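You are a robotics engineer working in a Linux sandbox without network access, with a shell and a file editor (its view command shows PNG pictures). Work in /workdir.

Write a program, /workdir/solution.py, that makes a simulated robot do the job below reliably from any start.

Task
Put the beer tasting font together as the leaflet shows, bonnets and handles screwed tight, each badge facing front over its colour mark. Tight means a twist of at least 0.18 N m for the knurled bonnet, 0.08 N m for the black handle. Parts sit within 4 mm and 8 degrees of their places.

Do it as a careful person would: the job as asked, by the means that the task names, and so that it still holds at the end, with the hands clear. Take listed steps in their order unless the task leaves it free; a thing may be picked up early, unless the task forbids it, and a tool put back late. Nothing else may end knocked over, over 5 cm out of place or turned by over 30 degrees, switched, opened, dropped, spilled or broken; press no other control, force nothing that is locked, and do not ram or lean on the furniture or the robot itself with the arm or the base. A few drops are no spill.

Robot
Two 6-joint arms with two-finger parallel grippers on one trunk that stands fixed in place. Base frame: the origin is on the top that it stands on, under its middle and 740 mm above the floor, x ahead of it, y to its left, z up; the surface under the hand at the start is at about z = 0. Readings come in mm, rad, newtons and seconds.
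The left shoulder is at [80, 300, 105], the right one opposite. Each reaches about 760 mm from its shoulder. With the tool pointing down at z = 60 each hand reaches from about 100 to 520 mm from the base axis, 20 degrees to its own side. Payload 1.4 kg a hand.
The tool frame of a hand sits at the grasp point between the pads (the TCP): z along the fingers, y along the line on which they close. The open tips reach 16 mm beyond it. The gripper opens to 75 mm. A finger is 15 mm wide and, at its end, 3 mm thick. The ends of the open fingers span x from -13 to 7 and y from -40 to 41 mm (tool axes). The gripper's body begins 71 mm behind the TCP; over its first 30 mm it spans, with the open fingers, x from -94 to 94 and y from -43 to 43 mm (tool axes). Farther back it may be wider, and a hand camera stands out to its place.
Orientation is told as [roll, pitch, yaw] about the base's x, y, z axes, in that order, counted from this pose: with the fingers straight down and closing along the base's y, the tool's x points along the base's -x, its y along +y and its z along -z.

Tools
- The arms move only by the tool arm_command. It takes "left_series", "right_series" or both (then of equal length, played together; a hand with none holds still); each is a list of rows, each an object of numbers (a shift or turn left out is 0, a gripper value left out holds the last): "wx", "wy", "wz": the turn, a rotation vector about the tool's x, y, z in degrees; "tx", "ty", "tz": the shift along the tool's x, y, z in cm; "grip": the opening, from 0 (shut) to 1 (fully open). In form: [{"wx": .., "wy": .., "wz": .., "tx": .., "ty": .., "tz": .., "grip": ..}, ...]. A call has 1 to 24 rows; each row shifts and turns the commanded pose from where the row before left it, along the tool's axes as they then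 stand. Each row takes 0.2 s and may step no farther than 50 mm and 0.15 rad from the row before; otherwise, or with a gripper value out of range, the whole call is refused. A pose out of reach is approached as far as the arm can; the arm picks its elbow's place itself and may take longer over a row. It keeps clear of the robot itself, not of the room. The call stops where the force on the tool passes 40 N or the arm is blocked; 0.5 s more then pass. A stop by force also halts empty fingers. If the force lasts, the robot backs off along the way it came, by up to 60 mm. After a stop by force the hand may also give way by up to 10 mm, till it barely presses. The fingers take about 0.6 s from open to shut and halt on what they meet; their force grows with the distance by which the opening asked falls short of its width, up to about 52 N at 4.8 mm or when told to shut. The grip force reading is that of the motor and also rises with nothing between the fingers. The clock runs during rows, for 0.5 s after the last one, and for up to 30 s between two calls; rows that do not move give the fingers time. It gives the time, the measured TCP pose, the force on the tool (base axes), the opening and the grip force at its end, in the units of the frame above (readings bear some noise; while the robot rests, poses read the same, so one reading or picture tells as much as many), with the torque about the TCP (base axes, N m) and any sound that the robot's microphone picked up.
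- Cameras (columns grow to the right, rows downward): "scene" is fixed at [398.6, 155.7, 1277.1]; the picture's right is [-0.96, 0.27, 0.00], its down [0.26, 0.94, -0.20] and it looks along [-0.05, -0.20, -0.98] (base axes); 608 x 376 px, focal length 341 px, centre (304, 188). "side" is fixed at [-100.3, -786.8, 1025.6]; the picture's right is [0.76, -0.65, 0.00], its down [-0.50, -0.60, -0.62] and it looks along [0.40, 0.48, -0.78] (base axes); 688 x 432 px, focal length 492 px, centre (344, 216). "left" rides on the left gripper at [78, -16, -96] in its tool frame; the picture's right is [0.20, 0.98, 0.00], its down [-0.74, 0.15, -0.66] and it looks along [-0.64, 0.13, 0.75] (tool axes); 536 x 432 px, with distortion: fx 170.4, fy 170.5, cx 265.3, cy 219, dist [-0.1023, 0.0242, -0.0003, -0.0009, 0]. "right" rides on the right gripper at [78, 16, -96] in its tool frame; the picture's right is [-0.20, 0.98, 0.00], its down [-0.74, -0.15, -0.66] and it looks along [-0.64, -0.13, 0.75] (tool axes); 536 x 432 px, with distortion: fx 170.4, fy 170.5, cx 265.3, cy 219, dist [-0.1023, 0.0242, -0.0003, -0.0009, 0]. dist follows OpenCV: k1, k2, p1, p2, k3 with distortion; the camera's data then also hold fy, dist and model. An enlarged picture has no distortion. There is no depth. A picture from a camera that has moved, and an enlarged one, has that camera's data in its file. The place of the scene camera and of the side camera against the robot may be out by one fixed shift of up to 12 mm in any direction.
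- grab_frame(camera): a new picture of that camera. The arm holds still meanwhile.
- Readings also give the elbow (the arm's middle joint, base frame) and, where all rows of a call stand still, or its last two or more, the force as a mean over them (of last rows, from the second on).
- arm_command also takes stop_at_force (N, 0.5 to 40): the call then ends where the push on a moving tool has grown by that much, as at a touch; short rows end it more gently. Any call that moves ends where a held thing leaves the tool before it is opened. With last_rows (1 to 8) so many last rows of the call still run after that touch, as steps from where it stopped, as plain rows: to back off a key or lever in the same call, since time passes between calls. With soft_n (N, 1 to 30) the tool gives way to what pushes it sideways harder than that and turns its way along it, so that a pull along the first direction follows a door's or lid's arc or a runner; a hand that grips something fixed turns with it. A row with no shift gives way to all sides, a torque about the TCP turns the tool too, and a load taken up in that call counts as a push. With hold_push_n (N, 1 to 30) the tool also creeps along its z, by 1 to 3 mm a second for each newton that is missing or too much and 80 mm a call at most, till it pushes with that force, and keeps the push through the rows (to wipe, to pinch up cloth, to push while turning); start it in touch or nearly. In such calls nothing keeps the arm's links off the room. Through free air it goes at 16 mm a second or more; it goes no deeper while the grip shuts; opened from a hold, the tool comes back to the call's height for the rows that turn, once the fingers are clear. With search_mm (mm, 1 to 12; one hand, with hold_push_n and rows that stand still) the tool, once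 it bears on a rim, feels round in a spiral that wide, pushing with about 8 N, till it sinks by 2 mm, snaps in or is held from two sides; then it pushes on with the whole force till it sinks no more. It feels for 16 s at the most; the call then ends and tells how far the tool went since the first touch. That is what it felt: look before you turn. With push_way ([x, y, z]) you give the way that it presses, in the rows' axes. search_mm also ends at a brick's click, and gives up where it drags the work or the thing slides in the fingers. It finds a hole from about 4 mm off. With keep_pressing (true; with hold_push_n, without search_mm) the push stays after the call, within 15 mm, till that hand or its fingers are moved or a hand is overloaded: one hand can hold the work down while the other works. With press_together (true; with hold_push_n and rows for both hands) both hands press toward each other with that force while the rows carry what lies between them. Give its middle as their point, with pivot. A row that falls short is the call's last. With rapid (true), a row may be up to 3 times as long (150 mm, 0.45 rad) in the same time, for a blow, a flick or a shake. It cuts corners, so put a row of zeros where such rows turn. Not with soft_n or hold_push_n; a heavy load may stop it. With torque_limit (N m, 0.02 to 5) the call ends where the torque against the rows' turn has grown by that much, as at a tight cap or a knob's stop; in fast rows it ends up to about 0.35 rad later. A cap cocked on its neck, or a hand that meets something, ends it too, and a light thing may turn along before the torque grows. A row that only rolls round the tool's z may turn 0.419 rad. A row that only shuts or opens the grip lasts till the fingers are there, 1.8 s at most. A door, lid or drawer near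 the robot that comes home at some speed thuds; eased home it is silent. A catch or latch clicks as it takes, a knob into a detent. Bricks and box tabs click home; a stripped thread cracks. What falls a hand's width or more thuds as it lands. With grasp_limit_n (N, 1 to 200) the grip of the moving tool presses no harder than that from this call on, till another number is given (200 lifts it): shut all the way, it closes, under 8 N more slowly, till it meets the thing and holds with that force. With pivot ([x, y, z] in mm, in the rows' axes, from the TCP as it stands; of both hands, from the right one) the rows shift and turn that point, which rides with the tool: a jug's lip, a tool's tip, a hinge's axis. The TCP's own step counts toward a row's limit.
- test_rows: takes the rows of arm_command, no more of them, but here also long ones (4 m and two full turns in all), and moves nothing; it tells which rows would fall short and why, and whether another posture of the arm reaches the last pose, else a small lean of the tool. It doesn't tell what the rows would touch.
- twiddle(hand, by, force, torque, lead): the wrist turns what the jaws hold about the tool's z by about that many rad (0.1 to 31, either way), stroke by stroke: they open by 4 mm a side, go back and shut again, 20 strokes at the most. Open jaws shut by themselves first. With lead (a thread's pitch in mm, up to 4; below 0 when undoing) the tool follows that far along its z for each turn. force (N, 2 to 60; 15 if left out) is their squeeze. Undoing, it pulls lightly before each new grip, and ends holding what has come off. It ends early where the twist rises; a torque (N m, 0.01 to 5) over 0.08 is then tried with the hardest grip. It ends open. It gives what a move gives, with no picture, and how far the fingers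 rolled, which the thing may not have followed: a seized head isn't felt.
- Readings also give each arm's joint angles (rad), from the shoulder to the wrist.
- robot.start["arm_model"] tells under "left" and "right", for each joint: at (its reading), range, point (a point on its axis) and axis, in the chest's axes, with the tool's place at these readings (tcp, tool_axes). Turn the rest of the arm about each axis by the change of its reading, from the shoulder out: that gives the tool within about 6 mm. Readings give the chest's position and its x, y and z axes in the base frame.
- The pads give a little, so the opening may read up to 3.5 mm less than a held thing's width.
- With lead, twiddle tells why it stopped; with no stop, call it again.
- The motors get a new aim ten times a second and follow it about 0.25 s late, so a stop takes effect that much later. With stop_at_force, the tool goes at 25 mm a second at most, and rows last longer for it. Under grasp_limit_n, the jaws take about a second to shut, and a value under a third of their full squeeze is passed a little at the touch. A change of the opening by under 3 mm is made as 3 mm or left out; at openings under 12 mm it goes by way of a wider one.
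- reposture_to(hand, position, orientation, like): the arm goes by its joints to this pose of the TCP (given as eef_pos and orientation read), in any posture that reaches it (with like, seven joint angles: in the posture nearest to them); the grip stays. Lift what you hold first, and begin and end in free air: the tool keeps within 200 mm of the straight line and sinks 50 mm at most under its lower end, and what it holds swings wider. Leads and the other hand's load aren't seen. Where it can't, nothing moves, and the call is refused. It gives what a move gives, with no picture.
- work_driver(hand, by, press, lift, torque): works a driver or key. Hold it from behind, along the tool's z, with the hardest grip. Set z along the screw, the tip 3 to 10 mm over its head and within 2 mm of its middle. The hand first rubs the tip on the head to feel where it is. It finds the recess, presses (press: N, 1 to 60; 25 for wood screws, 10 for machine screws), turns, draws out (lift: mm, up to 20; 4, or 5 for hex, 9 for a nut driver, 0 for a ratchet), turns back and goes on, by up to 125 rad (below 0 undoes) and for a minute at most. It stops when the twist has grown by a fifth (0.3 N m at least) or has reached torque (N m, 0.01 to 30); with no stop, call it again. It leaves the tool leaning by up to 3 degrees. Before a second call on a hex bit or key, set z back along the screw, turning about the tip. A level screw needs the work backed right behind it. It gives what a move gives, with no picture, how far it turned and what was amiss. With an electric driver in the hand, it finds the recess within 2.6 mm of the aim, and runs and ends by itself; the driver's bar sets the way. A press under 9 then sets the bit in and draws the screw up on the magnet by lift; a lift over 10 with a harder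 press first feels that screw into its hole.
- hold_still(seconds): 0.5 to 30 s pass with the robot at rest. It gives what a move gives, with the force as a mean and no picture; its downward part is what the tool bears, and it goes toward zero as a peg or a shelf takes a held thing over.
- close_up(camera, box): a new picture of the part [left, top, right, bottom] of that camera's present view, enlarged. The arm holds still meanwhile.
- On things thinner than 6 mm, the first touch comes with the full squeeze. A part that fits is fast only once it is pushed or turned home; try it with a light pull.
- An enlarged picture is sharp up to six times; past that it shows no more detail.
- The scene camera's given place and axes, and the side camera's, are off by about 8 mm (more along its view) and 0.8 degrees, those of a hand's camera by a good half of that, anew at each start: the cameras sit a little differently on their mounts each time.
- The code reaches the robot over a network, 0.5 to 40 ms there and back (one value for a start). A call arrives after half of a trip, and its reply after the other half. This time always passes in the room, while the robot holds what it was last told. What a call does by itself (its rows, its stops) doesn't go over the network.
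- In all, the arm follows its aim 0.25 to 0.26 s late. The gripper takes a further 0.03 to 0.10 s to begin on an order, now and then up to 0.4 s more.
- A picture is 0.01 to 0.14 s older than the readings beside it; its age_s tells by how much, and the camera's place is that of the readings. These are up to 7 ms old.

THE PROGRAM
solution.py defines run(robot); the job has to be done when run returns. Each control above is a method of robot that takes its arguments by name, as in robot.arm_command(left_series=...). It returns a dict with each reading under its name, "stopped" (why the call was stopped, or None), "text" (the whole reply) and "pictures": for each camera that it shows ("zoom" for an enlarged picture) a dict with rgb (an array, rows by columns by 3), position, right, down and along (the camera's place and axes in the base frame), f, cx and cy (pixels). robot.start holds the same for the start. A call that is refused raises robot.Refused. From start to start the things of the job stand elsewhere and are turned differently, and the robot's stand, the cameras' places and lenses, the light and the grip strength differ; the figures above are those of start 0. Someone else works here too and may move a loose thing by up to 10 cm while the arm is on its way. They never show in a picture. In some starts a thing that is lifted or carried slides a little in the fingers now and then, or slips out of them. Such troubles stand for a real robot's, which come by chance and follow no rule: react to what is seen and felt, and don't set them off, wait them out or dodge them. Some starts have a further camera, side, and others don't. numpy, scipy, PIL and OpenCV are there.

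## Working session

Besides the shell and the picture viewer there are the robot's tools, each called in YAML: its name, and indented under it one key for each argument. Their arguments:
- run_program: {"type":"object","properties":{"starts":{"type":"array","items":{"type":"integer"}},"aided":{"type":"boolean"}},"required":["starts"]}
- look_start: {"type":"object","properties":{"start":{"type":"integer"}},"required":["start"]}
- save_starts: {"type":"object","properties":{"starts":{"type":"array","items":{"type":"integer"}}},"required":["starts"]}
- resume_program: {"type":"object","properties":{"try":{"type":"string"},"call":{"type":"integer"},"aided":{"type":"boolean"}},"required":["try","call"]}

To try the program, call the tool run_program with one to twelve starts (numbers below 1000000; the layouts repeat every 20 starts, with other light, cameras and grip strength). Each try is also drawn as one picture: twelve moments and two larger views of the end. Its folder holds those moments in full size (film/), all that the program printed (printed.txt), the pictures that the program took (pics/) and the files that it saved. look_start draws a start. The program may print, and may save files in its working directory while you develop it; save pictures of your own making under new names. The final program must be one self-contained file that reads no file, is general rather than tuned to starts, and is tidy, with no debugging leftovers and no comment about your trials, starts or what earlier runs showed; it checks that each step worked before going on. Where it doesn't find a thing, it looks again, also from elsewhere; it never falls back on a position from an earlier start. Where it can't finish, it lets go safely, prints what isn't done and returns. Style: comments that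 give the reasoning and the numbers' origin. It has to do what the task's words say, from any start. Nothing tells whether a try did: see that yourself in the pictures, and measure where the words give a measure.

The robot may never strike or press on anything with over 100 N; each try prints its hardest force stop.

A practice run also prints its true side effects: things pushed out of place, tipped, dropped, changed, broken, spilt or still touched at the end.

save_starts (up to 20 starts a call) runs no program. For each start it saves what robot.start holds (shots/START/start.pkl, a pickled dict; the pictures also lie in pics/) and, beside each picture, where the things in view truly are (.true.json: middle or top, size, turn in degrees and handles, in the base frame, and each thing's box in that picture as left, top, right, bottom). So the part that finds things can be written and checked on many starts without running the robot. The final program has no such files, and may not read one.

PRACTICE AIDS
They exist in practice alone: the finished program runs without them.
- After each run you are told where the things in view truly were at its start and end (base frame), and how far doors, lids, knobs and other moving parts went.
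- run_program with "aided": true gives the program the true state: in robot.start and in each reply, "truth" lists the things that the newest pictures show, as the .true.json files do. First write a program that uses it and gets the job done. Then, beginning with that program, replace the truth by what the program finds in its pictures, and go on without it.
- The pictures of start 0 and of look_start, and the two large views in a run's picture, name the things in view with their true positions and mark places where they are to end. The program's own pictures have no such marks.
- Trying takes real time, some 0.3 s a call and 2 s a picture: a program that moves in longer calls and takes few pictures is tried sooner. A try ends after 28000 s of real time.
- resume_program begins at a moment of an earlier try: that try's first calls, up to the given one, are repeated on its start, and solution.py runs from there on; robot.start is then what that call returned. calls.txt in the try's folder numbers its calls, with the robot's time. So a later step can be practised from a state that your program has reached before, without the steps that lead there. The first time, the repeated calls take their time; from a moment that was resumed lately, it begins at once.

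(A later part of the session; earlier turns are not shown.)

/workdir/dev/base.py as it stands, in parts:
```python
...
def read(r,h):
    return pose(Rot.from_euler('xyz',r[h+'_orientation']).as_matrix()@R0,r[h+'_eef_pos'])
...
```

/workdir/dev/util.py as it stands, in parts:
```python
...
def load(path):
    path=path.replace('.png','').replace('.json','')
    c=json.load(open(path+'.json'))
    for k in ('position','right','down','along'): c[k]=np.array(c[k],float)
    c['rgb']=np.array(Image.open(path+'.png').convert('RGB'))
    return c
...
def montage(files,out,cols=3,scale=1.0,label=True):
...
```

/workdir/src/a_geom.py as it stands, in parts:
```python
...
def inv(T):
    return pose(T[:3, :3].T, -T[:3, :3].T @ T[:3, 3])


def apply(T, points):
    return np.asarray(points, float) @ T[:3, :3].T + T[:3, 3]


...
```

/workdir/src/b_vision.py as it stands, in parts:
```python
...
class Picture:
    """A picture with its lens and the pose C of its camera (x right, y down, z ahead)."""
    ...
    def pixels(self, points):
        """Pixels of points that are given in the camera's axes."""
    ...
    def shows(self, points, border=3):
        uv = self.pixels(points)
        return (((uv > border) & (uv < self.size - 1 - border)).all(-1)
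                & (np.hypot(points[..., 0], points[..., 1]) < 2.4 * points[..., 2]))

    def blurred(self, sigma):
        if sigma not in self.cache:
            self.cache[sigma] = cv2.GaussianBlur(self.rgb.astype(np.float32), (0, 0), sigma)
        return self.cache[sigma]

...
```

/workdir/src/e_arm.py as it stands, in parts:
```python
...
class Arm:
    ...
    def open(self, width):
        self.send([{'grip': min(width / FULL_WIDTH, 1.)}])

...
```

```bash
cd /workdir; cat src/c_models.py src/d_hand.py
```

```text
# ======================================================================== the things
# Sizes come from fitting these solids to hand-camera pictures from many sides.
# The font's origin is on the table under its column; x points from the taps to the column.

TAP_X, TAP_PITCH, TAP_TOP, SOCKET_TOP = -89.9, 95., 197.7, 214.7
PLATE_TOP, FENCE_X, BOARD_TOP = 8.2, -81.2, 10.
BRIGHT = (1 / 3,) * 3
COLOURS = {'yellow': (0., 1., -1.), 'blue': (-1., 0., 1.), 'red': (1., -1., 0.)}


def font_model():
    solids = [Box((-194.4, -149, 0), (52.9, 149, PLATE_TOP), weight=.5),
              Box((FENCE_X, -141.8, PLATE_TOP), (-75.9, 141.8, 17.3), DARK),
              upright(0, 0, 22, 169.9, 27.2, look=WARM, ends=(NO_END, NO_END)),
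              upright(0, 0, PLATE_TOP, 13.2, 43.4, look=WARM, weight=.5, sides=False),
              Rod((0, -132, 169.9), (0, 132, 169.9), 26.4, look=WARM)]
    solids += [Box((-132.5, s * 136.75, PLATE_TOP), (FENCE_X, s * 141.8, 17.3), DARK) for s in (-1, 1)]
    for y in (TAP_PITCH, 0, -TAP_PITCH):
        solids += [Box((-7.45, y - 14.45, 192), (7.45, y + 14.45, SOCKET_TOP), DARK),
                   Box((-7.75, y - 12.15, 200.6), (-7.45, y + 12.15, 212.1), BRIGHT, face=-X),
                   upright(TAP_X, y, 184, TAP_TOP, 11.05, ends=(NO_END, FLAT_END)),
                   upright(TAP_X, y, 154, 184, 13.5, ends=(NO_END, NO_END)),
                   Rod((TAP_X, y, 166.2), (-33, y, 166.2), 7.9, weight=.5, ends=(NO_END, NO_END)),
                   Rod((-33, y, 166.2), (-15, y, 166.2), 15, weight=0),
                   upright(-111.5, y, 112, 141, 6, weight=.5, ends=(FLAT_END, NO_END)),
                   Rod((-111.5, y, 141), (-100, y, 160.7), 6, weight=.3, ends=(NO_END, NO_END))]
    return Thing('font', solids, (-70, 0, 100), 230)


def parts_board_model():
    solids = [Box((-109.2, -64.2, 0), (109.2, 64.2, BOARD_TOP), WARM), Box((-100, -60, BOARD_TOP), (100, -30, 21.2))]
    solids += [upright(x, 0, BOARD_TOP, 18, 7.2, look=DARK, weight=.3, ends=(NO_END, NO_END)) for x in (-75, 0, 75)]
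    return Thing('parts board', solids, (0, 0, 10), 130)


def handle_board_model():
    solids = [Box((-109.4, -64.4, 0), (109.4, 64.4, BOARD_TOP), WARM)]
    solids += [Box((x - 7.55, -42.35, BOARD_TOP), (x + 7.55, -13.65, 25.8)) for x in (-75, 0, 75)]
    return Thing('handle board', solids, (0, 0, 10), 130)


def part_model(kind, colour=None):
    """A part's origin is the middle of its foot. A badge faces -x; tray and grid lie along x."""
    if kind == 'pin':
        solids = [upright(0, 0, 0, 14, 3.5, ends=(FLAT_END, NO_END)), Ball((0, 0, 20), 7),
                  upright(0, 0, 26, 66, 3.9, ends=(NO_END, FLAT_END))]
    elif kind == 'washer':
        solids = [upright(0, 0, 0, 5, 10.45, look=WHITE), Ring((0, 0, 5), Z, 4.8, (0., 0., -1.), .5)]
    elif kind == 'bonnet':
        solids = [upright(0, 0, 0, 15.9, 15.6), Ring((0, 0, 15.9), Z, 4.8, DARK)]
    elif kind == 'handle':
        solids = [upright(0, 0, 0, 15.7, 9.2, look=WARM)]
        solids += turned([(15.7, 9.2), (64.5, 13.25), (71, 12.05), (74.3, 5)], look=DARK)
    elif kind == 'badge':
        solids = [Rod((-3.4, 0, 47), (3.4, 0, 47), 29, weight=0), Ring((-3.4, 0, 47), -X, 29.05, COLOURS.get(colour, ANY)),
                  Rod((-3.4, 0, 47), (3.4, 0, 47), 29, look=DARK, weight=.5, ends=(NO_END, FLAT_END), sides=False),
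                  Box((-3.5, -11, 0), (3.5, 11, 20), DARK, .5)]
    elif kind == 'tray':
        solids = [Box((-134.5, -27.7, 0), (134.5, 27.7, 21.5), DARK)]
    else:
        solids = [Box((-134.8, -27.8, 6.2), (134.8, 27.8, 13.8)), Box((-125.5, -20.3, 13.8), (125.5, 20.3, 13.81), DARK, face=Z)]
    height, radius = {'pin': (66, 35), 'washer': (5, 12), 'bonnet': (16, 19), 'handle': (75, 40),
                      'badge': (76, 42), 'tray': (22, 140), 'grid': (14, 140)}[kind]
    part = Thing(f'{colour} {kind}' if colour else kind, solids, (0, 0, height / 2), radius)
    part.kind, part.colour, part.height = kind, colour, height
    return part


# Where the parts belong on their boards: kind, y and z. They come in threes, 75 mm apart in x.
STORED = {'parts board': (('pin', -45, BOARD_TOP), ('washer', 0, 18), ('bonnet', 44.5, BOARD_TOP)),
          'handle board': (('handle', 45, BOARD_TOP), ('badge', -28, BOARD_TOP))}


# ======================================================================== the hand's shape
# Tool axes; y counts from a pad's face. Measured in pictures of the gripper: each finger is a
# triangle with a straight edge on the camera's side and a long wing on the other.

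FINGER = np.array([[7, 0, 16], [-6, 0, 16], [7, 3.4, 16], [-6, 3.4, 16], [14, 0, -66],
                   [13, 26, -52], [13, 26, -70], [-50, 0, -38], [-50, 12, -38], [-50, 20, -70], [-50, 0, -70]])
WING = np.array([[x, y, z] for x, z in ((-50, -38), (-50, -70), (-90, -63), (-90, -70)) for y in (0, 14)])
PAD_CORNER = np.array([7., 0., 16.])
FULL_WIDTH = 75.


def hand_solids(width, margin):
    fingers = [Hull((part + [0, width / 2, 0]) * [1, s, 1], margin) for part in (FINGER, WING) for s in (-1, 1)]
    return fingers + [Box((-94, -46, -64), (14, 46, -110), weight=0), upright(-44, 0, -200, -110, 38, weight=0)]


def finger_edges(width, eye):
    """The fingers' outlines as the hand's camera, at eye, sees them against the table."""
    lines = []
    for s in (-1, 1):
        def line(a, b, outward, weight=1.):
            a, b = ((np.array(p) + [0, width / 2, 0]) * [1, s, 1] for p in (a, b))
            lines.append(Line(a, b, np.array(outward) * [1, s, 1], DARK, weight))

        beside = s * eye[1] - width / 2
        line((9.7, 8.1, -18.5), (11.6, 19.45, -48), Y)
        for y in (.6, 1.1):
            line((7, y, 16), (7, y + .3, 16), Z, 2.)
        if beside < -5:
            line((7.1, 3.5, 13.5), (9.4, 6.85, -13.5), Y)
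            if width > 10:
                line((-6.2, -.3, 14), (-50.5, 2.2, -38), -Y)
        elif beside > 5 and width > 10:
            line((7, -.75, 14), (15.3, 2.4, -48), -Y)
    return lines


def hand_balls(width, eye):
    """Points with radii that cover the hand and its camera, for keeping clear of things."""
    balls = []
    for z in (16, 8, 0, -10, -20, -30, -40, -50, -60, -68):
        wing, edge = np.interp(-z, [-16, 38, 52, 63], [-6, -50, -64, -90]), np.interp(-z, [-16, 68], [7, 14])
        thick = np.interp(-z, [-16, 16, 52], [3.4, 7.5, 26])
        for x in np.linspace(wing, edge, int((edge - wing) / 11) + 2):
            outside = min(thick, np.interp(x, [-90, -50, 13], [14, 20, 26]))
            balls += [(x, s * (width / 2 + y), z, 0) for s in (-1, 1) for y in (0, outside)]
    balls += [(x, y, -84, 13) for x in np.linspace(-80, 0, 6) for y in (-31, -10, 10, 31)]
    balls += [(-44, 0, z, r) for z, r in ((-112, 34), (-140, 36), (-166, 42))]
    lens = eye + [7, 0, -9]
    balls += [(*lens, 30)] + [(*(lens + t * ([-13, 0, -122] - lens)), 14) for t in (.35, .55, .75)]
    return np.array(balls)


def find_mount(pictures, widths, nominal):
    """The camera's pose in the tool's axes, from pictures of the fingers at several openings.
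    It is within 13 mm and about half a degree of the nominal one."""
    for picture in pictures:
        picture.C = nominal.copy()
    views = [(p, finger_edges(w, nominal[:3, 3])) for p, w in zip(pictures, widths)]
    fit = search(views, np.eye(4), spread([5.5] * 3, [.003] * 3))
    return inv(fit.T) @ nominal, fit.score


# ======================================================================== the arm's errors

class Posture:
    """Where the tool truly is at given joint readings, learnt from sightings of known things.

    A Kalman filter holds the joints' zero errors, the base's and the tool's offsets, the
    joints' give under gravity, and a rest that holds only near the last sighting. Together
    they reach 20 mm and 6 degrees; what is left after a few sightings is about a millimetre."""

    ZERO, BASE, TOOL, GIVE, NEAR = slice(0, 6), slice(6, 12), slice(12, 18), slice(18, 24), slice(24, 30)
    NEAR_SIGMA = (.0015, .0015, .0015, .0025, .0025, .0025)
    BASE_PIVOT = shift(400, 0, 0)

    def __init__(self, hand):
        self.hand, self.last = hand, np.zeros(6)
        self.x = np.zeros(30)
        self.x[self.GIVE] = 0, .001, .001, .002, 0, 0
        self.cov = spread((.015, .015, .02, .04, .04, .05), (15, 15, 8, .02, .02, .015),
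                          [1.2] * 3, [.008] * 3, (0, .001, .0015, .005, .005, 0), self.NEAR_SIGMA)

    def nearness(self, q):
        return math.exp(-((q - self.last) ** 2).sum() / .5)

    def bent(self, q):
        load = gravity_torques(*chain(self.hand, q))
        return q + self.x[self.ZERO] + load * self.x[self.GIVE] + self.nearness(q) * self.x[self.NEAR]

    def base(self):
        return self.BASE_PIVOT @ twist(self.x[self.BASE]) @ inv(self.BASE_PIVOT)

    def tool(self, q):
        return self.base() @ chain(self.hand, self.bent(q))[2] @ twist(self.x[self.TOOL])

    def joints(self, T):
        """The readings at which the tool truly is at T."""
        q = want = solve_joints(self.hand, inv(self.base()) @ T @ inv(twist(self.x[self.TOOL])))
        for _ in range(2):
            q = q + want - self.bent(q)
        return q

    def move_to(self, q):
        """Prepares for a sighting at q. Returns the tool's world twist per unit of each error."""
        if not np.array_equal(q, self.last):
            keep = np.ones(30)
            keep[self.NEAR] = self.nearness(q)
            self.x, self.cov, self.last = self.x * keep, self.cov * np.outer(keep, keep), q
            self.cov[self.NEAR, self.NEAR] += spread(self.NEAR_SIGMA) * (1.05 - keep[-1] ** 2)
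        points, axes, T = chain(self.hand, self.bent(q))
        J = adjoint(self.base()) @ np.hstack([np.cross(points, axes), axes]).T
        return np.hstack([J, adjoint(self.BASE_PIVOT), adjoint(self.tool(q)), J * gravity_torques(points, axes, T), J])

    def learn(self, rate, prior, x, cov):
        """A fit found the twist x = rate @ errors + others, its covariance fell from prior to cov."""
        gain = self.cov @ rate.T @ np.linalg.inv(prior)
        self.x = self.x + gain @ x
        self.cov = self.cov - gain @ (prior - cov) @ gain.T
```

```bash
cd /workdir; cat src/e_arm.py src/f_bench.py; cat dev/e7.py; cat dev/pre2.py
```

```text
# ======================================================================== the arms

class Arm:
    """One arm with its camera. Poses given to it and by it are true poses in the world, which
    is the base frame as it is tied to the font."""

    def __init__(self, bench, hand):
        self.bench, self.hand, self.posture = bench, hand, Posture(hand)
        self.command = self.reading()
        self.lens = Picture(bench.robot.start['pictures'][hand])
        self.mount = inv(self.reading()) @ self.lens.C
        self.held, self.grip = None, None

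    # -------------------------------------------------------------------- readings
    def value(self, name):
        return self.bench.readings[f'{self.hand}_{name}']

    def reading(self):
        R = Rotation.from_euler('xyz', self.value('orientation')).as_matrix()
        return pose(R, self.value('eef_pos')) @ FINGERS_DOWN

    def joints(self):
        return solve_joints(self.hand, self.reading())

    def tool(self):
        return self.posture.tool(self.joints())

    def width(self):
        return max(self.value('gripper_width'), 0.)

    def body(self, margin=2.):
        """The hand, and the arm's links, as things that hide others or are in their way."""
        points = apply(self.posture.base(), chain(self.hand, self.joints())[0])
        points[0, 2] = 0
        links = [Rod(a, b, 42 + margin, weight=0) for a, b in zip(points[:4], points[1:5])]
        links += [Ball(p, 52 + margin, weight=0) for p in points[1:5]]
        eye = self.mount[:3, 3]
        camera = [Ball(eye + [14, 0, -17], 21, weight=0), Rod(eye + [7, 0, -15], (-13, 0, -122), 8, weight=0)]
        return [Thing('hand', hand_solids(self.width(), margin) + camera, (0, 0, -90), 150, self.tool()),
                Thing('arm', links, points[2], 480, np.eye(4))]

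    # -------------------------------------------------------------------- moving
    def send(self, rows, **options):
        """Returns whether all rows ran. Otherwise the command goes on from where the tool is."""
        for k in range(0, len(rows), 24):
            reply = self.bench.robot.arm_command(**{self.hand + '_series': rows[k:k + 24]}, **options)
            self.bench.readings = reply
            if reply['stopped']:
                break
        if self.held:
            self.held.T = self.tool() @ self.grip
        distance, angle = apart(self.command, self.reading())
        if reply['stopped'] or distance > 20 or angle > .1:
            self.command = self.reading()
            return False
        return True

    def follow(self, commands, step=45., opening=None, **options):
        """Straight from command to command, in rows of at most step mm and step / 320 rad."""
        rows = []
        for goal in commands:
            distance, angle = apart(self.command, goal)
            count = max(1, math.ceil(max(distance, angle * 320) / step))
            for left in range(count, 0, -1):
                ahead = between(self.command, goal, 1 / left)
                x = untwist(inv(self.command) @ ahead) * ([.1] * 3 + [1 / DEG] * 3)
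                rows.append(dict(zip(('tx', 'ty', 'tz', 'wx', 'wy', 'wz'), x.tolist())))
                self.command = ahead
        if opening is not None:
            rows[0]['grip'] = min(opening / FULL_WIDTH, 1.)
        return self.send(rows, **options)

    def command_for(self, T):
        return chain(self.hand, self.posture.joints(T))[2]

    def glide(self, *poses, **options):
        return self.follow([self.command_for(T) for T in poses], **options)

    def settle(self, T, within=.5, tries=4):
        """The soft joints stop short of their aim, so what is missing is added to it."""
        goal = self.command_for(T)
        for _ in range(tries):
            distance, angle = apart(goal, self.reading())
            if distance < within and angle < within * DEG:
                break
            self.follow([goal @ inv(self.reading()) @ self.command])
        return apart(goal, self.reading())[0]

    def open(self, width):
        self.send([{'grip': min(width / FULL_WIDTH, 1.)}])

    def close(self, force):
        self.send([{'grip': 0.}, {}, {}], grasp_limit_n=force)

    # -------------------------------------------------------------------- planning
    def clearances(self, joints, width=None, ignore=(), load=None):
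        """Room (mm) that is left at each set of joint readings, beyond a margin that grows
        from nothing at the fingertips to 8 mm. load is a held part with its pose in the hand."""
        balls = hand_balls(self.width() if width is None else width, self.mount[:3, 3])
        balls[:, 3] += np.minimum(.15 * np.hypot(*(balls[:, :3] - PAD_CORNER)[:, ::2].T), 8)
        part, grip = load or (self.held, self.grip)
        if part:
            corners = part_outline(part)
            balls = np.vstack([balls, np.column_stack([apply(grip, corners[:, :3]), corners[:, 3]])])
        base, points, room = self.posture.base(), [], []
        for q in joints:
            links, _, T = chain(self.hand, self.posture.bent(q))
            forearm = links[2] + np.outer((.4, .7, 1), links[3] - links[2])
            points.append(apply(base, np.vstack([apply(T @ twist(self.posture.x[Posture.TOOL]), balls[:, :3]), forearm])))
            # The robot refuses to bring the camera near the arm's own foot and upper link.
            own = [Rod(links[0] * [1, 1, 0], links[0] + 40 * Z, 100), Rod(links[1], links[2], 95)]
            room.append(min(rod.distance(apply(T, self.mount[None, :3, 3]))[0] for rod in own))
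        radii = np.tile(np.r_[balls[:, 3], 55, 55, 55], len(joints))
        points = np.concatenate(points)
        free = points[:, 2] - radii
        for thing in self.bench.obstacles(self):
            near = np.flatnonzero(np.linalg.norm(points - thing.centre(), axis=1) - radii < thing.radius + 25)
            if len(near) and thing is not part and thing not in ignore:
                local = apply(inv(thing.T), points[near])
                free[near] = np.minimum(free[near], np.min([s.distance(local) for s in thing.solids], 0) - radii[near])
        return np.minimum(free.reshape(len(joints), -1).min(1), room).clip(max=25)

    def route(self, goal, width):
        """Joint readings to pass on the way to goal: straight, or by one or two random detours."""
        start = self.joints()
        ends = self.clearances([start, goal], width)

        def free(a, b):
            way = joint_steps(a, b, 20)
            # Near a tight end the way may be as tight as that end, elsewhere it has 10 mm to spare.
            from_ends = np.abs(way[:, None] - [start, goal]).max(2) * 400
            return (self.clearances(way, width) > (np.minimum(ends, 10) - 1 + .05 * from_ends).min(1).clip(max=10)).all()

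        if free(start, goal):
            return [goal]
        random = np.random.default_rng(0)
        lift = np.array([0, -.35, .1, 0, 0, 0])
        reached = {0: [], 1: []}
        for attempt in range(120):
            size = .15 + attempt / 150
            middle = start + (goal - start) * random.choice((0, .5, 1)) + lift * size * 2
            via = (middle + random.normal(0, size, 6) * [.5, .6, .6, .8, .8, .8]).clip(*(JOINT_RANGE + [.08, -.08]).T)
            if self.clearances([via], width)[0] < 15:
                continue
            sides = [side for side, end in enumerate((start, goal)) if free(end, via)]
            if len(sides) == 2:
                return [via, goal]
            for side in sides:
                reached[side].append(via)
                for other in reached[1 - side][-3:]:
                    if free(via, other):
                        return [other, via, goal] if side else [via, other, goal]
        raise Failed(f'no free way for the {self.hand} arm')

    def travel(self, T, opening=None):
        """To T along a free way. In joint space no point of the way is out of reach."""
        goal = self.posture.joints(T)
        for _ in range(3):
            stops = [self.joints()] + self.route(goal, max(self.width(), opening or 0))
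            way = np.vstack([joint_steps(a, b, 40) for a, b in zip(stops, stops[1:])])
            if self.follow([chain(self.hand, q)[2] for q in way], step=49, opening=opening):
                return
        raise Failed(f'the {self.hand} arm is stopped on its way')

    # -------------------------------------------------------------------- seeing
    def pictures(self, *regions, wide=True):
        """The wide picture, and an enlarged one of each region (centre, radius)."""
        C, robot = self.tool() @ self.mount, self.bench.robot
        self.lens.C = C
        shots = [robot.grab_frame(camera=self.hand)['pictures'][self.hand]] if wide else []
        shots += [robot.close_up(camera=self.hand, box=zoom_box(self.lens, *region))['pictures']['zoom'] for region in regions]
        return [Picture(shot, C) for shot in shots]

    def sight(self, thing, pictures, doubt=np.zeros((6, 6)), least=.3, solids=None):
        """Fits a thing whose own pose is as doubtful as given. If enough of it is found, the
        misfit is shared out between the thing and the arm's errors. Returns whether it was."""
        rate = -adjoint(inv(thing.T)) @ self.posture.move_to(self.joints())
        C = self.tool() @ self.mount
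        for picture in pictures:
            picture.C = C
        prior = rate @ self.posture.cov @ rate.T + doubt + spread([.2] * 3, [.001] * 3)
        fit = search([(p, solids or thing.solids) for p in pictures], thing.T, prior, self.bench.blockers(thing))
        self.bench.note(self.hand, thing, pictures, fit)
        if fit.score < least or fit.hits < 25:
            return False
        self.posture.learn(rate, prior, fit.x, fit.cov)
        self.bench.put(thing, thing.T @ twist(doubt @ np.linalg.solve(prior, fit.x)))
        C = thing.T @ inv(fit.T) @ C
        for picture in pictures:
            picture.C = C
        if self.held:
            self.held.T = self.tool() @ self.grip
        return True


def joint_steps(a, b, step):
    """Joint readings from a (left out) to b that move the tool by about step mm each."""
    turn_rate = np.abs([b[0] - a[0], (b - a)[1:4].sum(), b[4] - a[4], b[5] - a[5]])
    count = max(np.linalg.norm((b - a) * [480, 480, 380, 240, 170, 100]), 320 * np.linalg.norm(turn_rate)) / step
    return np.linspace(a, b, math.ceil(count + 1e-9) + 1)[1:]


def part_outline(part):
    """Points with radii that cover a part."""
    if part.kind in ('tray', 'grid'):
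        return np.array([(x, y, z, 0) for x in np.linspace(-135, 135, 19) for y in (-28, 0, 28) for z in (0, part.height)])
    if part.kind == 'badge':
        return np.array([(0, 25 * math.sin(a), 47 + 25 * math.cos(a), 4) for a in np.arange(12) * 30 * DEG] + [(0, 0, 8, 8)])
    r = {'pin': 7, 'washer': 10.5, 'bonnet': 15.6, 'handle': 13}[part.kind]
    return np.array([(r * math.cos(a), r * math.sin(a), z, 0) for a in np.arange(8) * 45 * DEG
                     for z in np.linspace(0, part.height, part.height // 15 + 2)])


def zoom_box(lens, centre, radius):
    """The part of a camera's view that holds a ball; enlarging gains nothing beyond six times."""
    point = apply(inv(lens.C), centre)
    uv = lens.pixels(point + radius * np.vstack([across(unit(point)), -np.array(across(unit(point)))]))
    half = lens.size * np.clip((np.ptp(uv, axis=0) / lens.size).max(), 1 / 6, 1) / 2
    middle = np.clip(lens.pixels(point), half, lens.size - half)
    return [int(v) for v in np.r_[middle - half, middle + half].round()]


# ======================================================================== the bench

class Bench:
    """What is known of the work place."""

    def __init__(self, robot):
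        self.robot, self.readings = robot, robot.start
        self.things, self.font = [], None
        self.arms = {hand: Arm(self, hand) for hand in SIDE}
        # The scene camera's pole stands on the base frame's origin.
        self.fixtures = [Thing('pole', [upright(0, 0, 0, 900, 60)], (0, 0, 300), 400, np.eye(4))]

    def other(self, arm):
        return self.arms['left' if arm.hand == 'right' else 'right']

    def obstacles(self, arm):
        return self.things + self.fixtures + self.other(arm).body(margin=35)

    def blockers(self, thing):
        return [t for t in self.things if t is not thing] + [t for arm in self.arms.values() for t in arm.body()]

    def put(self, thing, T):
        """Corrects a thing's pose, and with a board that of the parts on it."""
        for part in self.things:
            if getattr(part, 'board', None) is thing:
                part.T = T @ inv(thing.T) @ part.T
        thing.T = T

    def note(self, *what):
        pass


def park_pose(hand):
    """Out at the side, where the arm hides nothing from the fixed cameras."""
    return pointing((110, 530 * SIDE[hand], 190), 78 * DEG * SIDE[hand], 25 * DEG)


def calibrate(arm):
    """Draws the hand back, then finds its camera's true place from its fingers, which it sees
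    against the bare table between the arms."""
    s = SIDE[arm.hand]
    start = arm.tool()
    arm.glide(pointing((start[0, 3] - 50, start[1, 3] + 25 * s, start[2, 3] + 35), 0, 12 * DEG),
              pointing((220, 300 * s, 175), 0, 15 * DEG), pointing((150, 100 * s, 130), -75 * DEG * s))
    pictures, widths = [], []
    for width in (75, 45, 19, 0):
        arm.open(width)
        pictures += arm.pictures((apply(arm.tool(), (0, 0, -15)), 52), wide=False)
        widths.append(arm.width())
    arm.mount, score = find_mount(pictures, widths, arm.mount)
    arm.travel(park_pose(arm.hand), opening=FULL_WIDTH)
    return score
def run(robot):
    b=Bench(robot);out={}
    for h in ('right','left'):
        print(calibrate(b.arms[h]),b.arms[h].mount[:3,3],b.readings['stopped'])
    for cam in ('scene','side'):
        if cam not in robot.start['pictures']: continue
        r=robot.grab_frame(camera=cam);out[cam]=[r['pictures'][cam]];out['truth']=r.get('truth');p=Picture(out[cam][0])
        for y in (330,-130,-560):
            out[cam].append(robot.close_up(camera=cam,box=zoom_box(p,(370,y,30),290))['pictures']['zoom'])
    out['readings']={k:v for k,v in b.readings.items() if k!='pictures'};out['mounts']={h:a.mount for h,a in b.arms.items()}
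    import pickle;pickle.dump(out,open('log.pkl','wb'))
import sys,glob,pickle,time,json,os
sys.path.insert(0,'/workdir/dev')
for f in sorted(glob.glob('/workdir/src/*.py')): exec(compile(open(f).read(),f,'exec'))
from util import montage,load
np.set_printoptions(precision=2,suppress=True,linewidth=200)
def overlay(p,items,blockers=(),scale=1,px=4,flip=True):
    im=cv2.resize(p.rgb,None,fx=scale,fy=scale,interpolation=cv2.INTER_CUBIC)
    for solids,T in items:
        E=seen_edges(p,solids,T,blockers,px)
        for (u,v),e in zip(p.pixels(apply(inv(p.C)@T,E[:,:3])),E):
            cv2.circle(im,(int(((u+.5)*scale-.5)*16),int(((v+.5)*scale-.5)*16)),12,(0,255,0) if np.any(e[9:12]) else (255,0,255),-1,cv2.LINE_AA,4)
    return np.ascontiguousarray(im[::-1,::-1]) if flip else im
import re
def bundle(views,model,P,free,sched=(20,12,8,5,4,3,3),psig=3.,pose_sigma=(8,8,8,.05,.05,.05),verbose=True):
    """views: dicts with pics (sharing C per group), blockers; model(P)-> list of (solids,T). Camera poses are free."""
    global samples
    P=dict(P);P0=dict(P);nv=len(views);N=6*nv+len(free);orig=samples
    def allpts(S,T,eye,f,rec):
        global samples
        out=[];e=apply(inv(T),eye)
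        for k,s in enumerate(S):
            if not s.weight: continue
            key=(k,);cnt=[0]
            def smp(length,gap):
                kk=(k,cnt[0]);cnt[0]+=1
                if kk not in rec: rec[kk]=orig(length,gap)
                return rec[kk]
            samples=smp
            for pts,*_ in s.edges(e,lambda p:5*math.dist(p,e)/f): out.append(pts)
        samples=orig
        return np.concatenate(out)
    from scipy.spatial import cKDTree
    for reach in sched:
        items=model(P);pert=[model({**P,k:P[k]+.05}) for k in free];data=[]
        same=[[pickle.dumps([[sorted((a,np.asarray(b).tobytes()) for a,b in s.__dict__.items() if a not in('ends','face')) for s in S],T.tobytes()]) for S,T in m] for m in [items]+pert]
        for vi,v in enumerate(views):
            for p in v['pics']:
                for ii,(S,T) in enumerate(items):
                    if 'only' in v and ii not in v['only']: continue
                    bl=[Thing('',s2,(0,0,0),1e3,T2) for jj,(s2,T2) in enumerate(items) if jj!=ii]+([Thing('',v['hand'],(0,0,0),1e3,p.C@inv(v['M']))] if 'hand' in v else [])
                    e=seen_edges(p,S,T,bl)
                    if len(e)<3: continue
                    tc=inv(p.C)@T;uv,n,t=edge_pixels(p,e,tc);rc=max(1.5,reach*p.f/1000)
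                    off,pw=edge_candidates(p,uv,n,t,e[:,LOOK],rc);Q=apply(tc,e[:,:3])
                    G=((p.pixels(Q[:,None]+.01*np.eye(3))-uv[:,None])*n[:,None]).sum(2)/.01
                    J=np.zeros((len(e),N));J[:,6*vi:6*vi+6]=np.hstack([G,np.cross(Q,G)])
                    rec={};A=allpts(S,T,p.C[:3,3],p.f,rec);idx=cKDTree(A).query(e[:,:3])[1]
                    for a,m in enumerate(pert):
                        if same[a+1][ii]==same[0][ii]: continue
                        B=allpts(*m[ii],p.C[:3,3],p.f,rec)
                        if len(B)==len(A): J[:,6*nv+a]=((apply(inv(p.C)@m[ii][1],B[idx])-Q)*G).sum(1)/.05
                    data.append((J,off,pw,e[:,WEIGHT],rc))
        x=np.zeros(N)
        for it in range(8):
            H=np.zeros((N,N));g=np.zeros(N);allr=[]
            for J,off,pw,w0,rc in data:
                s=rc*(.6 if it<3 else .3);d=off-(J@x)[:,None];b=(np.minimum(pw,.12)*np.exp(-.5*(d/s)**2)).argmax(1);i=np.arange(len(b))
                r=d[i,b];w1=np.clip((pw[i,b]-.01)/.05,0,1)*w0;w=w1/(1+(r/s)**2)**2
                H+=J.T@(J*w[:,None]);g+=J.T@(off[i,b]*w);allr.append(np.abs(r[w1>.4]))
            for a,k in enumerate(free): H[6*nv+a,6*nv+a]+=1/psig**2;g[6*nv+a]-=(P[k]-P0[k])/psig**2
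            for vi,v in enumerate(views): H[6*vi:6*vi+6,6*vi:6*vi+6]+=np.diag(1/np.square(v.get('sigma',pose_sigma)))
            x=np.linalg.solve(H,g)
        for vi,v in enumerate(views):
            for p in v['pics']: p.C=p.C@inv(twist(x[6*vi:6*vi+6]))
        for a,k in enumerate(free): P[k]+=x[6*nv+a]
    if verbose:
        sd=np.sqrt(np.diag(np.linalg.inv(H)))[6*nv:]*2
        print('median px',np.median(np.concatenate(allr)).round(2),' '.join(f"{k}={P[k]:.2f}"+(f"({s:.1f})" if s>.3 else '') for k,s in zip(free,sd)))
    return P
```

View /workdir/runs/010_start7/film.png

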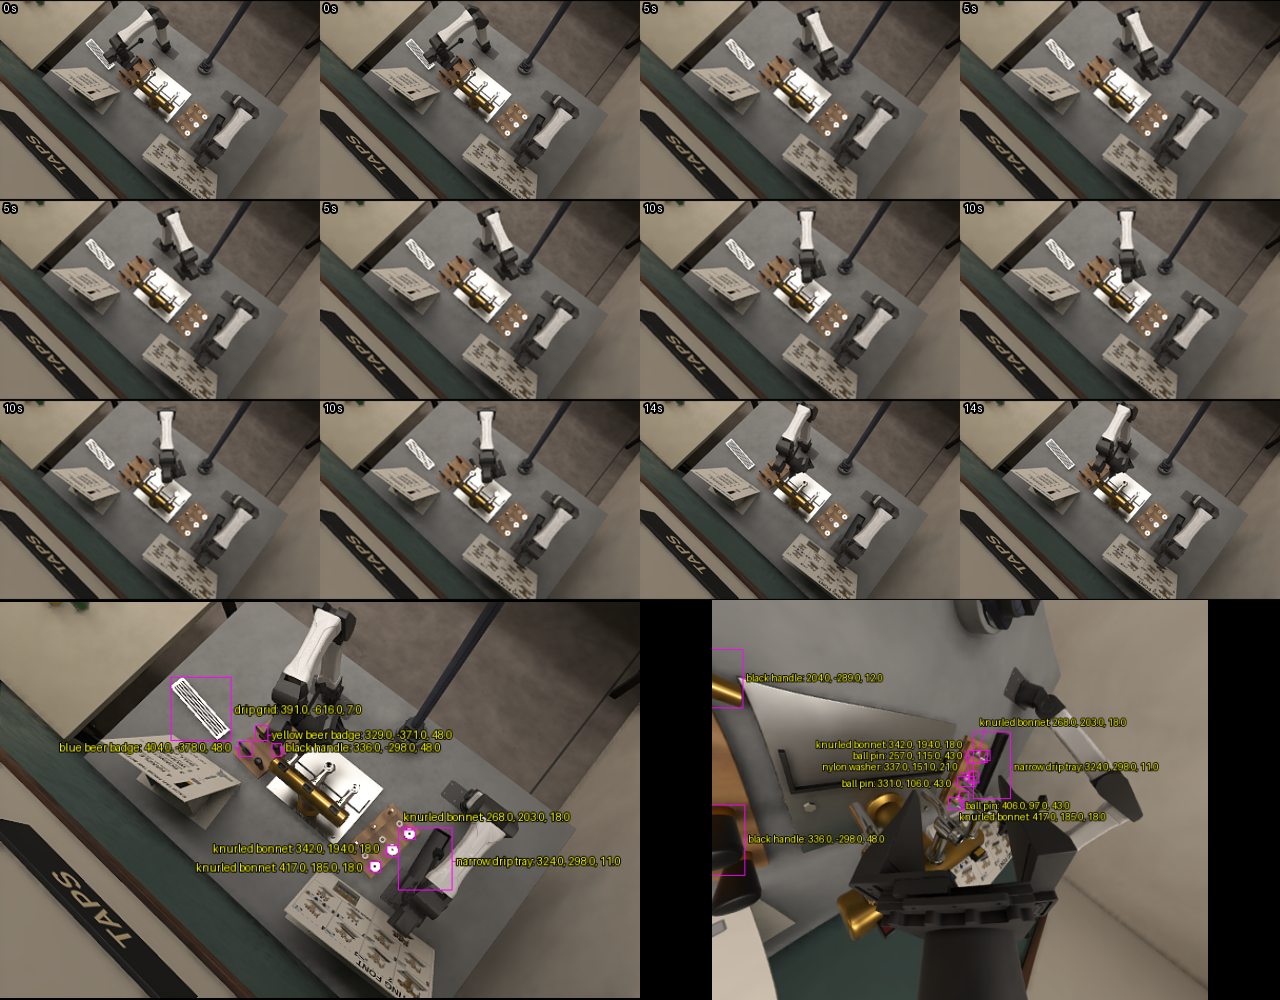

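```bash
cd /workdir; ls runs/010_start7 runs/010_start7/film runs/010_start7/pics; cat runs/010_start7/calls.txt | cut -c1-220; cat dev/util.py
```

```text
runs/010_start7:
calls.txt
film
film.png
pics
printed.txt
solution.py

runs/010_start7/film:
00_0s.png
01_0s.png
02_5s.png
03_5s.png
04_5s.png
05_5s.png
06_10s.png
07_10s.png
08_10s.png
09_10s.png
10_14s.png
11_14s.png

runs/010_start7/pics:
000_left.json
000_left.png
000_right.json
000_right.png
000_scene.json
000_scene.png
000_side.json
000_side.png
003_zoom.json
003_zoom.png
006_zoom.json
006_zoom.png
008_zoom.json
008_zoom.png
010_zoom.json
010_zoom.png
1 3.5 s arm_command
2 4.3 s arm_command
3 4.3 s close_up
4 5.2 s arm_command
5 5.2 s close_up
6 6.2 s arm_command
7 6.2 s close_up
8 7.1 s arm_command
9 7.1 s close_up
10 10.2 s arm_command
11 11.8 s arm_command
12 13.9 s arm_command
import json, numpy as np, cv2, glob, os
from PIL import Image
def load(path):
    path=path.replace('.png','').replace('.json','')
    c=json.load(open(path+'.json'))
    for k in ('position','right','down','along'): c[k]=np.array(c[k],float)
    c['rgb']=np.array(Image.open(path+'.png').convert('RGB'))
    return c
def ray(c,u,v):
    if 'dist' in c and c['dist'] is not None:
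        K=np.array([[c['f'],0,c['cx']],[0,c.get('fy',c['f']),c['cy']],[0,0,1]])
        x,y=cv2.undistortPointsIter(np.array([[[u,v]]],float),K,np.array(c['dist'],float),None,None,(3,50,1e-9))[0,0]
    else: x,y=(u-c['cx'])/c['f'],(v-c['cy'])/c.get('fy',c['f'])
    d=c['right']*x+c['down']*y+c['along']; return d/np.linalg.norm(d)
def tri(obs):
    A=np.zeros((3,3));b=np.zeros(3)
    for c,u,v in obs:
        d=ray(c,u,v);M=np.eye(3)-np.outer(d,d);A+=M;b+=M@c['position']
    p=np.linalg.solve(A,b)
    return p,[np.linalg.norm(np.cross(p-c['position'],ray(c,u,v))) for c,u,v in obs]
def onz(c,u,v,z):
    d=ray(c,u,v);return c['position']+d*(z-c['position'][2])/d[2]
def montage(files,out,cols=3,scale=1.0,label=True):
    ims=[(Image.open(f).convert('RGB') if isinstance(f,str) else Image.fromarray(f)) for f in files]
    w=int(max(i.width for i in ims)*scale);h=int(max(i.height for i in ims)*scale)
    W=Image.new('RGB',(w*cols,h*((len(ims)+cols-1)//cols)))
    from PIL import ImageDraw
    for k,i in enumerate(ims):
        if scale!=1: i=i.resize((int(i.width*scale),int(i.height*scale)),Image.LANCZOS)
        if label and isinstance(files[k],str): ImageDraw.Draw(i).text((2,2),os.path.basename(files[k]),fill=(255,255,0))
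        W.paste(i,((k%cols)*w,(k//cols)*h))
    W.save(out)
```

```bash
cd /workdir; ls pics | head -50; ls shots/0 shots/0/pics; cat > /tmp/m.py <<'E'
exec(open('dev/pre2.py').read())
montage([f'shots/{k}/pics/'+[f for f in os.listdir(f'shots/{k}/pics') if f.endswith('scene.png')][0] for k in range(20)],'/tmp/all.png',4,.78)
E
python /tmp/m.py
```

```text
m1.png
m2.png
m_scene.png
shots/0:
pics
start.pkl

shots/0/pics:
000_left.json
000_left.png
000_left.true.json
000_right.json
000_right.png
000_right.true.json
000_scene.json
000_scene.png
000_scene.true.json
000_side.json
000_side.png
000_side.true.json
```

View /tmp/all.png

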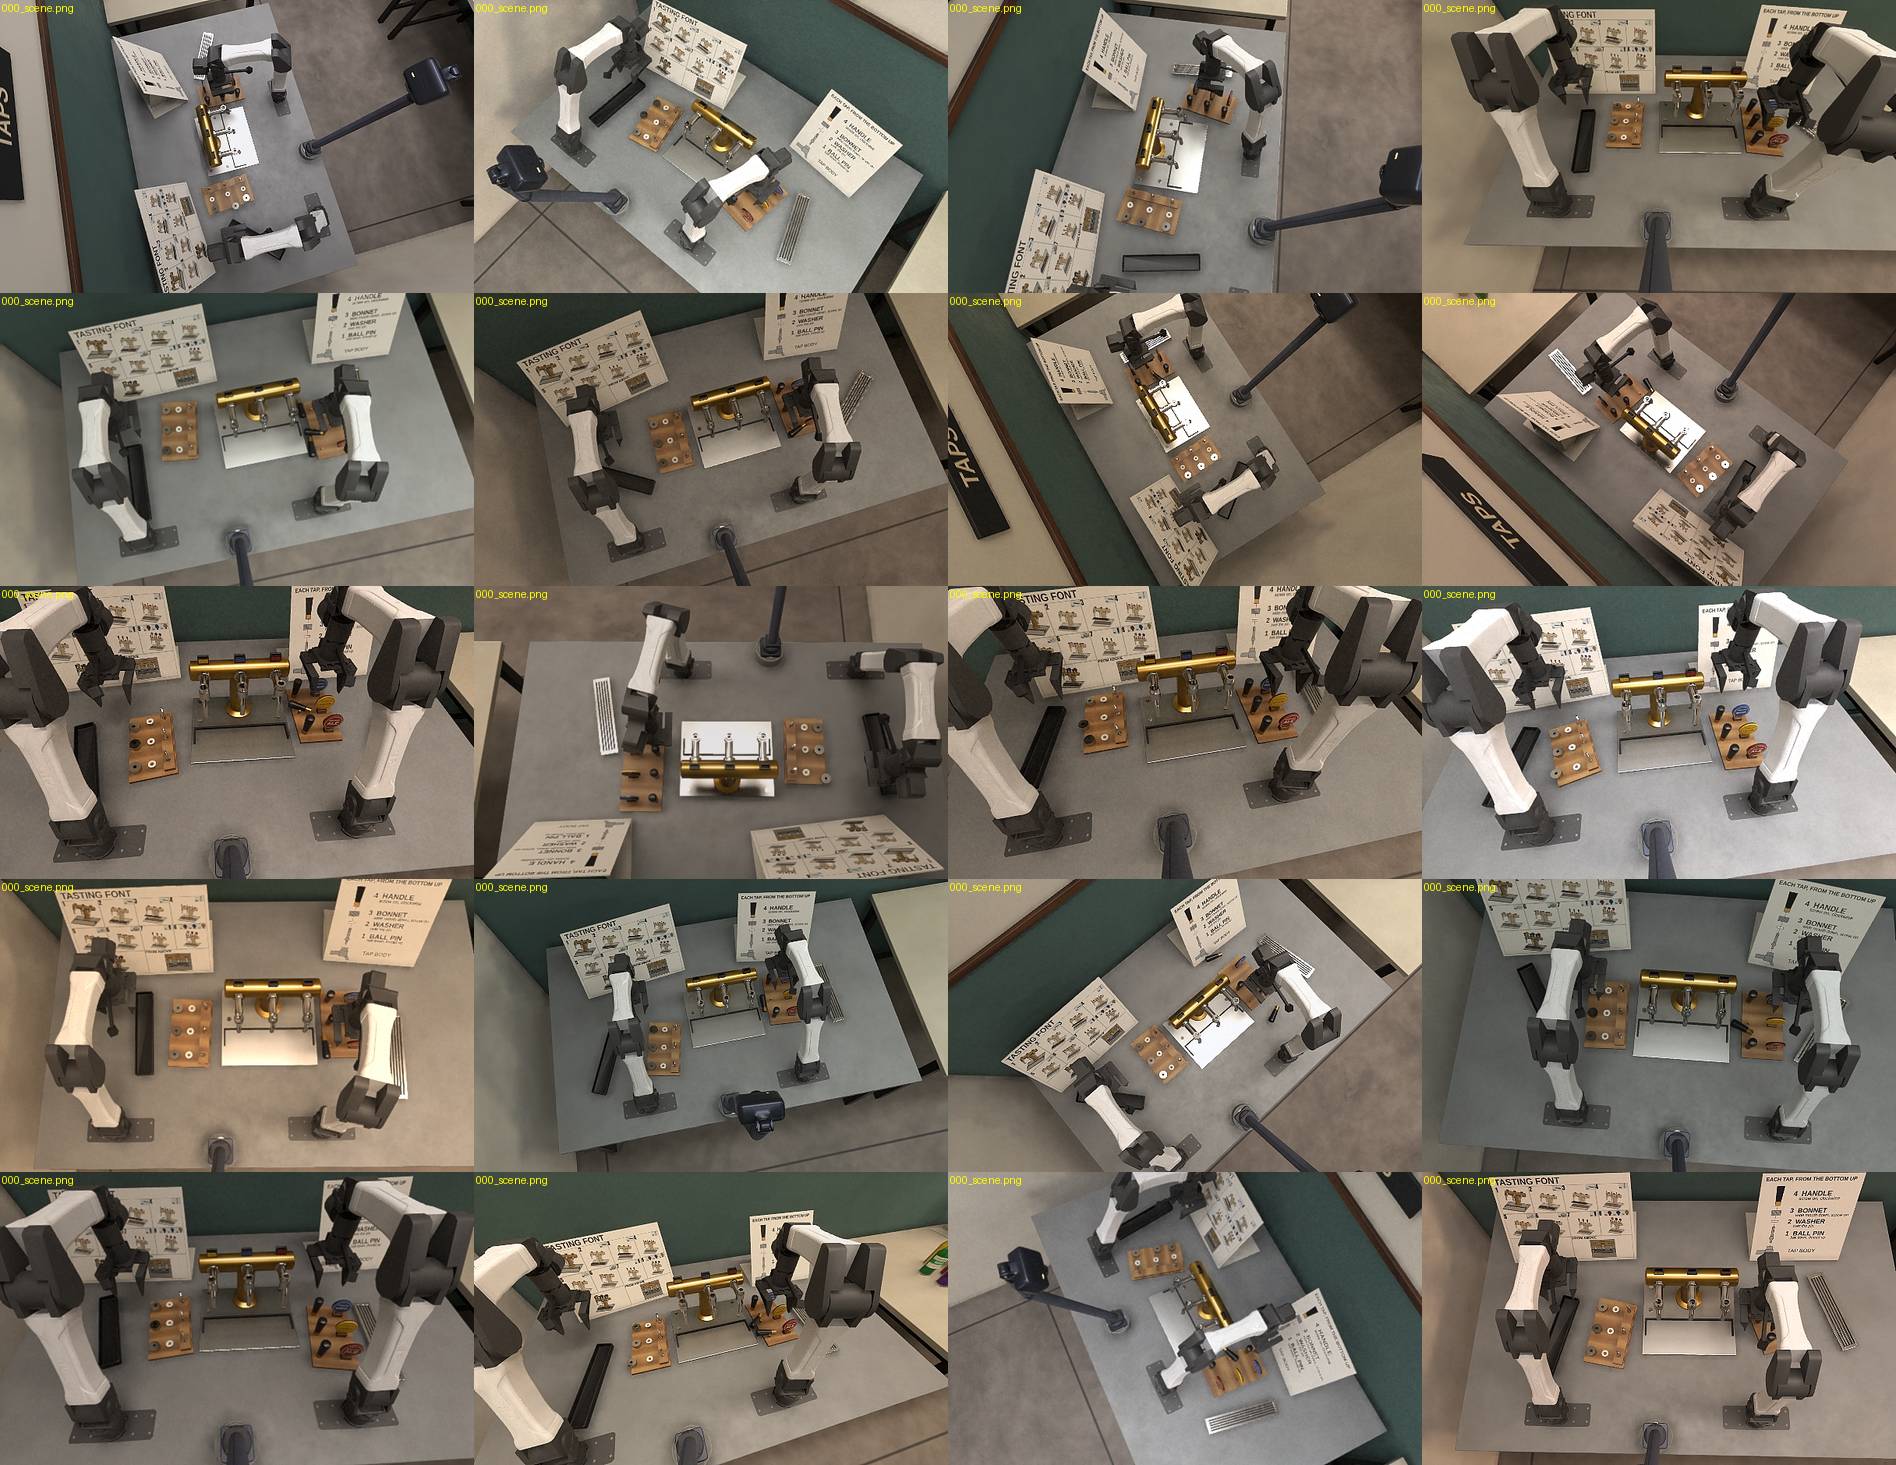

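```bash
cd /workdir; cat > /tmp/t.py <<'E'
exec(open('dev/pre2.py').read())
CELL=2.5;AREA=np.array([[40,720],[-900,660]])
def top_view(pictures,z):
    x,y=np.meshgrid(np.arange(*AREA[0],CELL),np.arange(*AREA[1],CELL),indexing='ij')
    P=np.stack([x,y,0*x+z],-1);out=np.zeros(P.shape,np.float32)
    for p in pictures:
        Q=apply(inv(p.C),P);s=p.shows(Q)
        out[s]=cv2.remap(p.blurred(.7),p.pixels(Q).astype(np.float32),None,cv2.INTER_LINEAR)[s]
    return out
ims=[]
for k in (8,13,14):
    L=pickle.load(open(f'runs/010_start{k}/log.pkl','rb'))
    v=top_view([Picture(p) for p in L['scene']],10)
    ims.append(v.astype(np.uint8)[::-1,::-1])
    t=np.median(v[(v.sum(2)>0)],0);w=v/t
    f=(w[...,0]-w[...,2])/(w.sum(2)+.5)
    ims.append(np.repeat((f*400).clip(0,255).astype(np.uint8)[::-1,::-1,None],3,2))
    print(t,[(q['name'] if 'name' in q else q) for q in L['truth'][:1]],L['truth'][0])
montage(ims,'/tmp/a.png',2,1.4)
E
python /tmp/t.py
```

```text
[133.58 118.29 104.52] ['ball pin'] {'name': 'ball pin', 'centre': [255.0, 157.0, 43.0], 'size': [14.0, 14.0, 66.0], 'yaw': -81.0, 'tilt': 0, 'foot_top_z': [10.0, 76.0]}
[128.01 125.64 118.25] ['ball pin'] {'name': 'ball pin', 'centre': [188.0, 182.0, 43.0], 'size': [14.0, 14.0, 66.0], 'yaw': -101.0, 'tilt': 0, 'foot_top_z': [10.0, 76.0]}
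[151.18 142.29 132.8 ] ['ball pin'] {'name': 'ball pin', 'centre': [338.0, 43.0, 43.0], 'size': [14.0, 14.0, 66.0], 'yaw': -90.0, 'tilt': 0, 'foot_top_z': [10.0, 76.0]}
```

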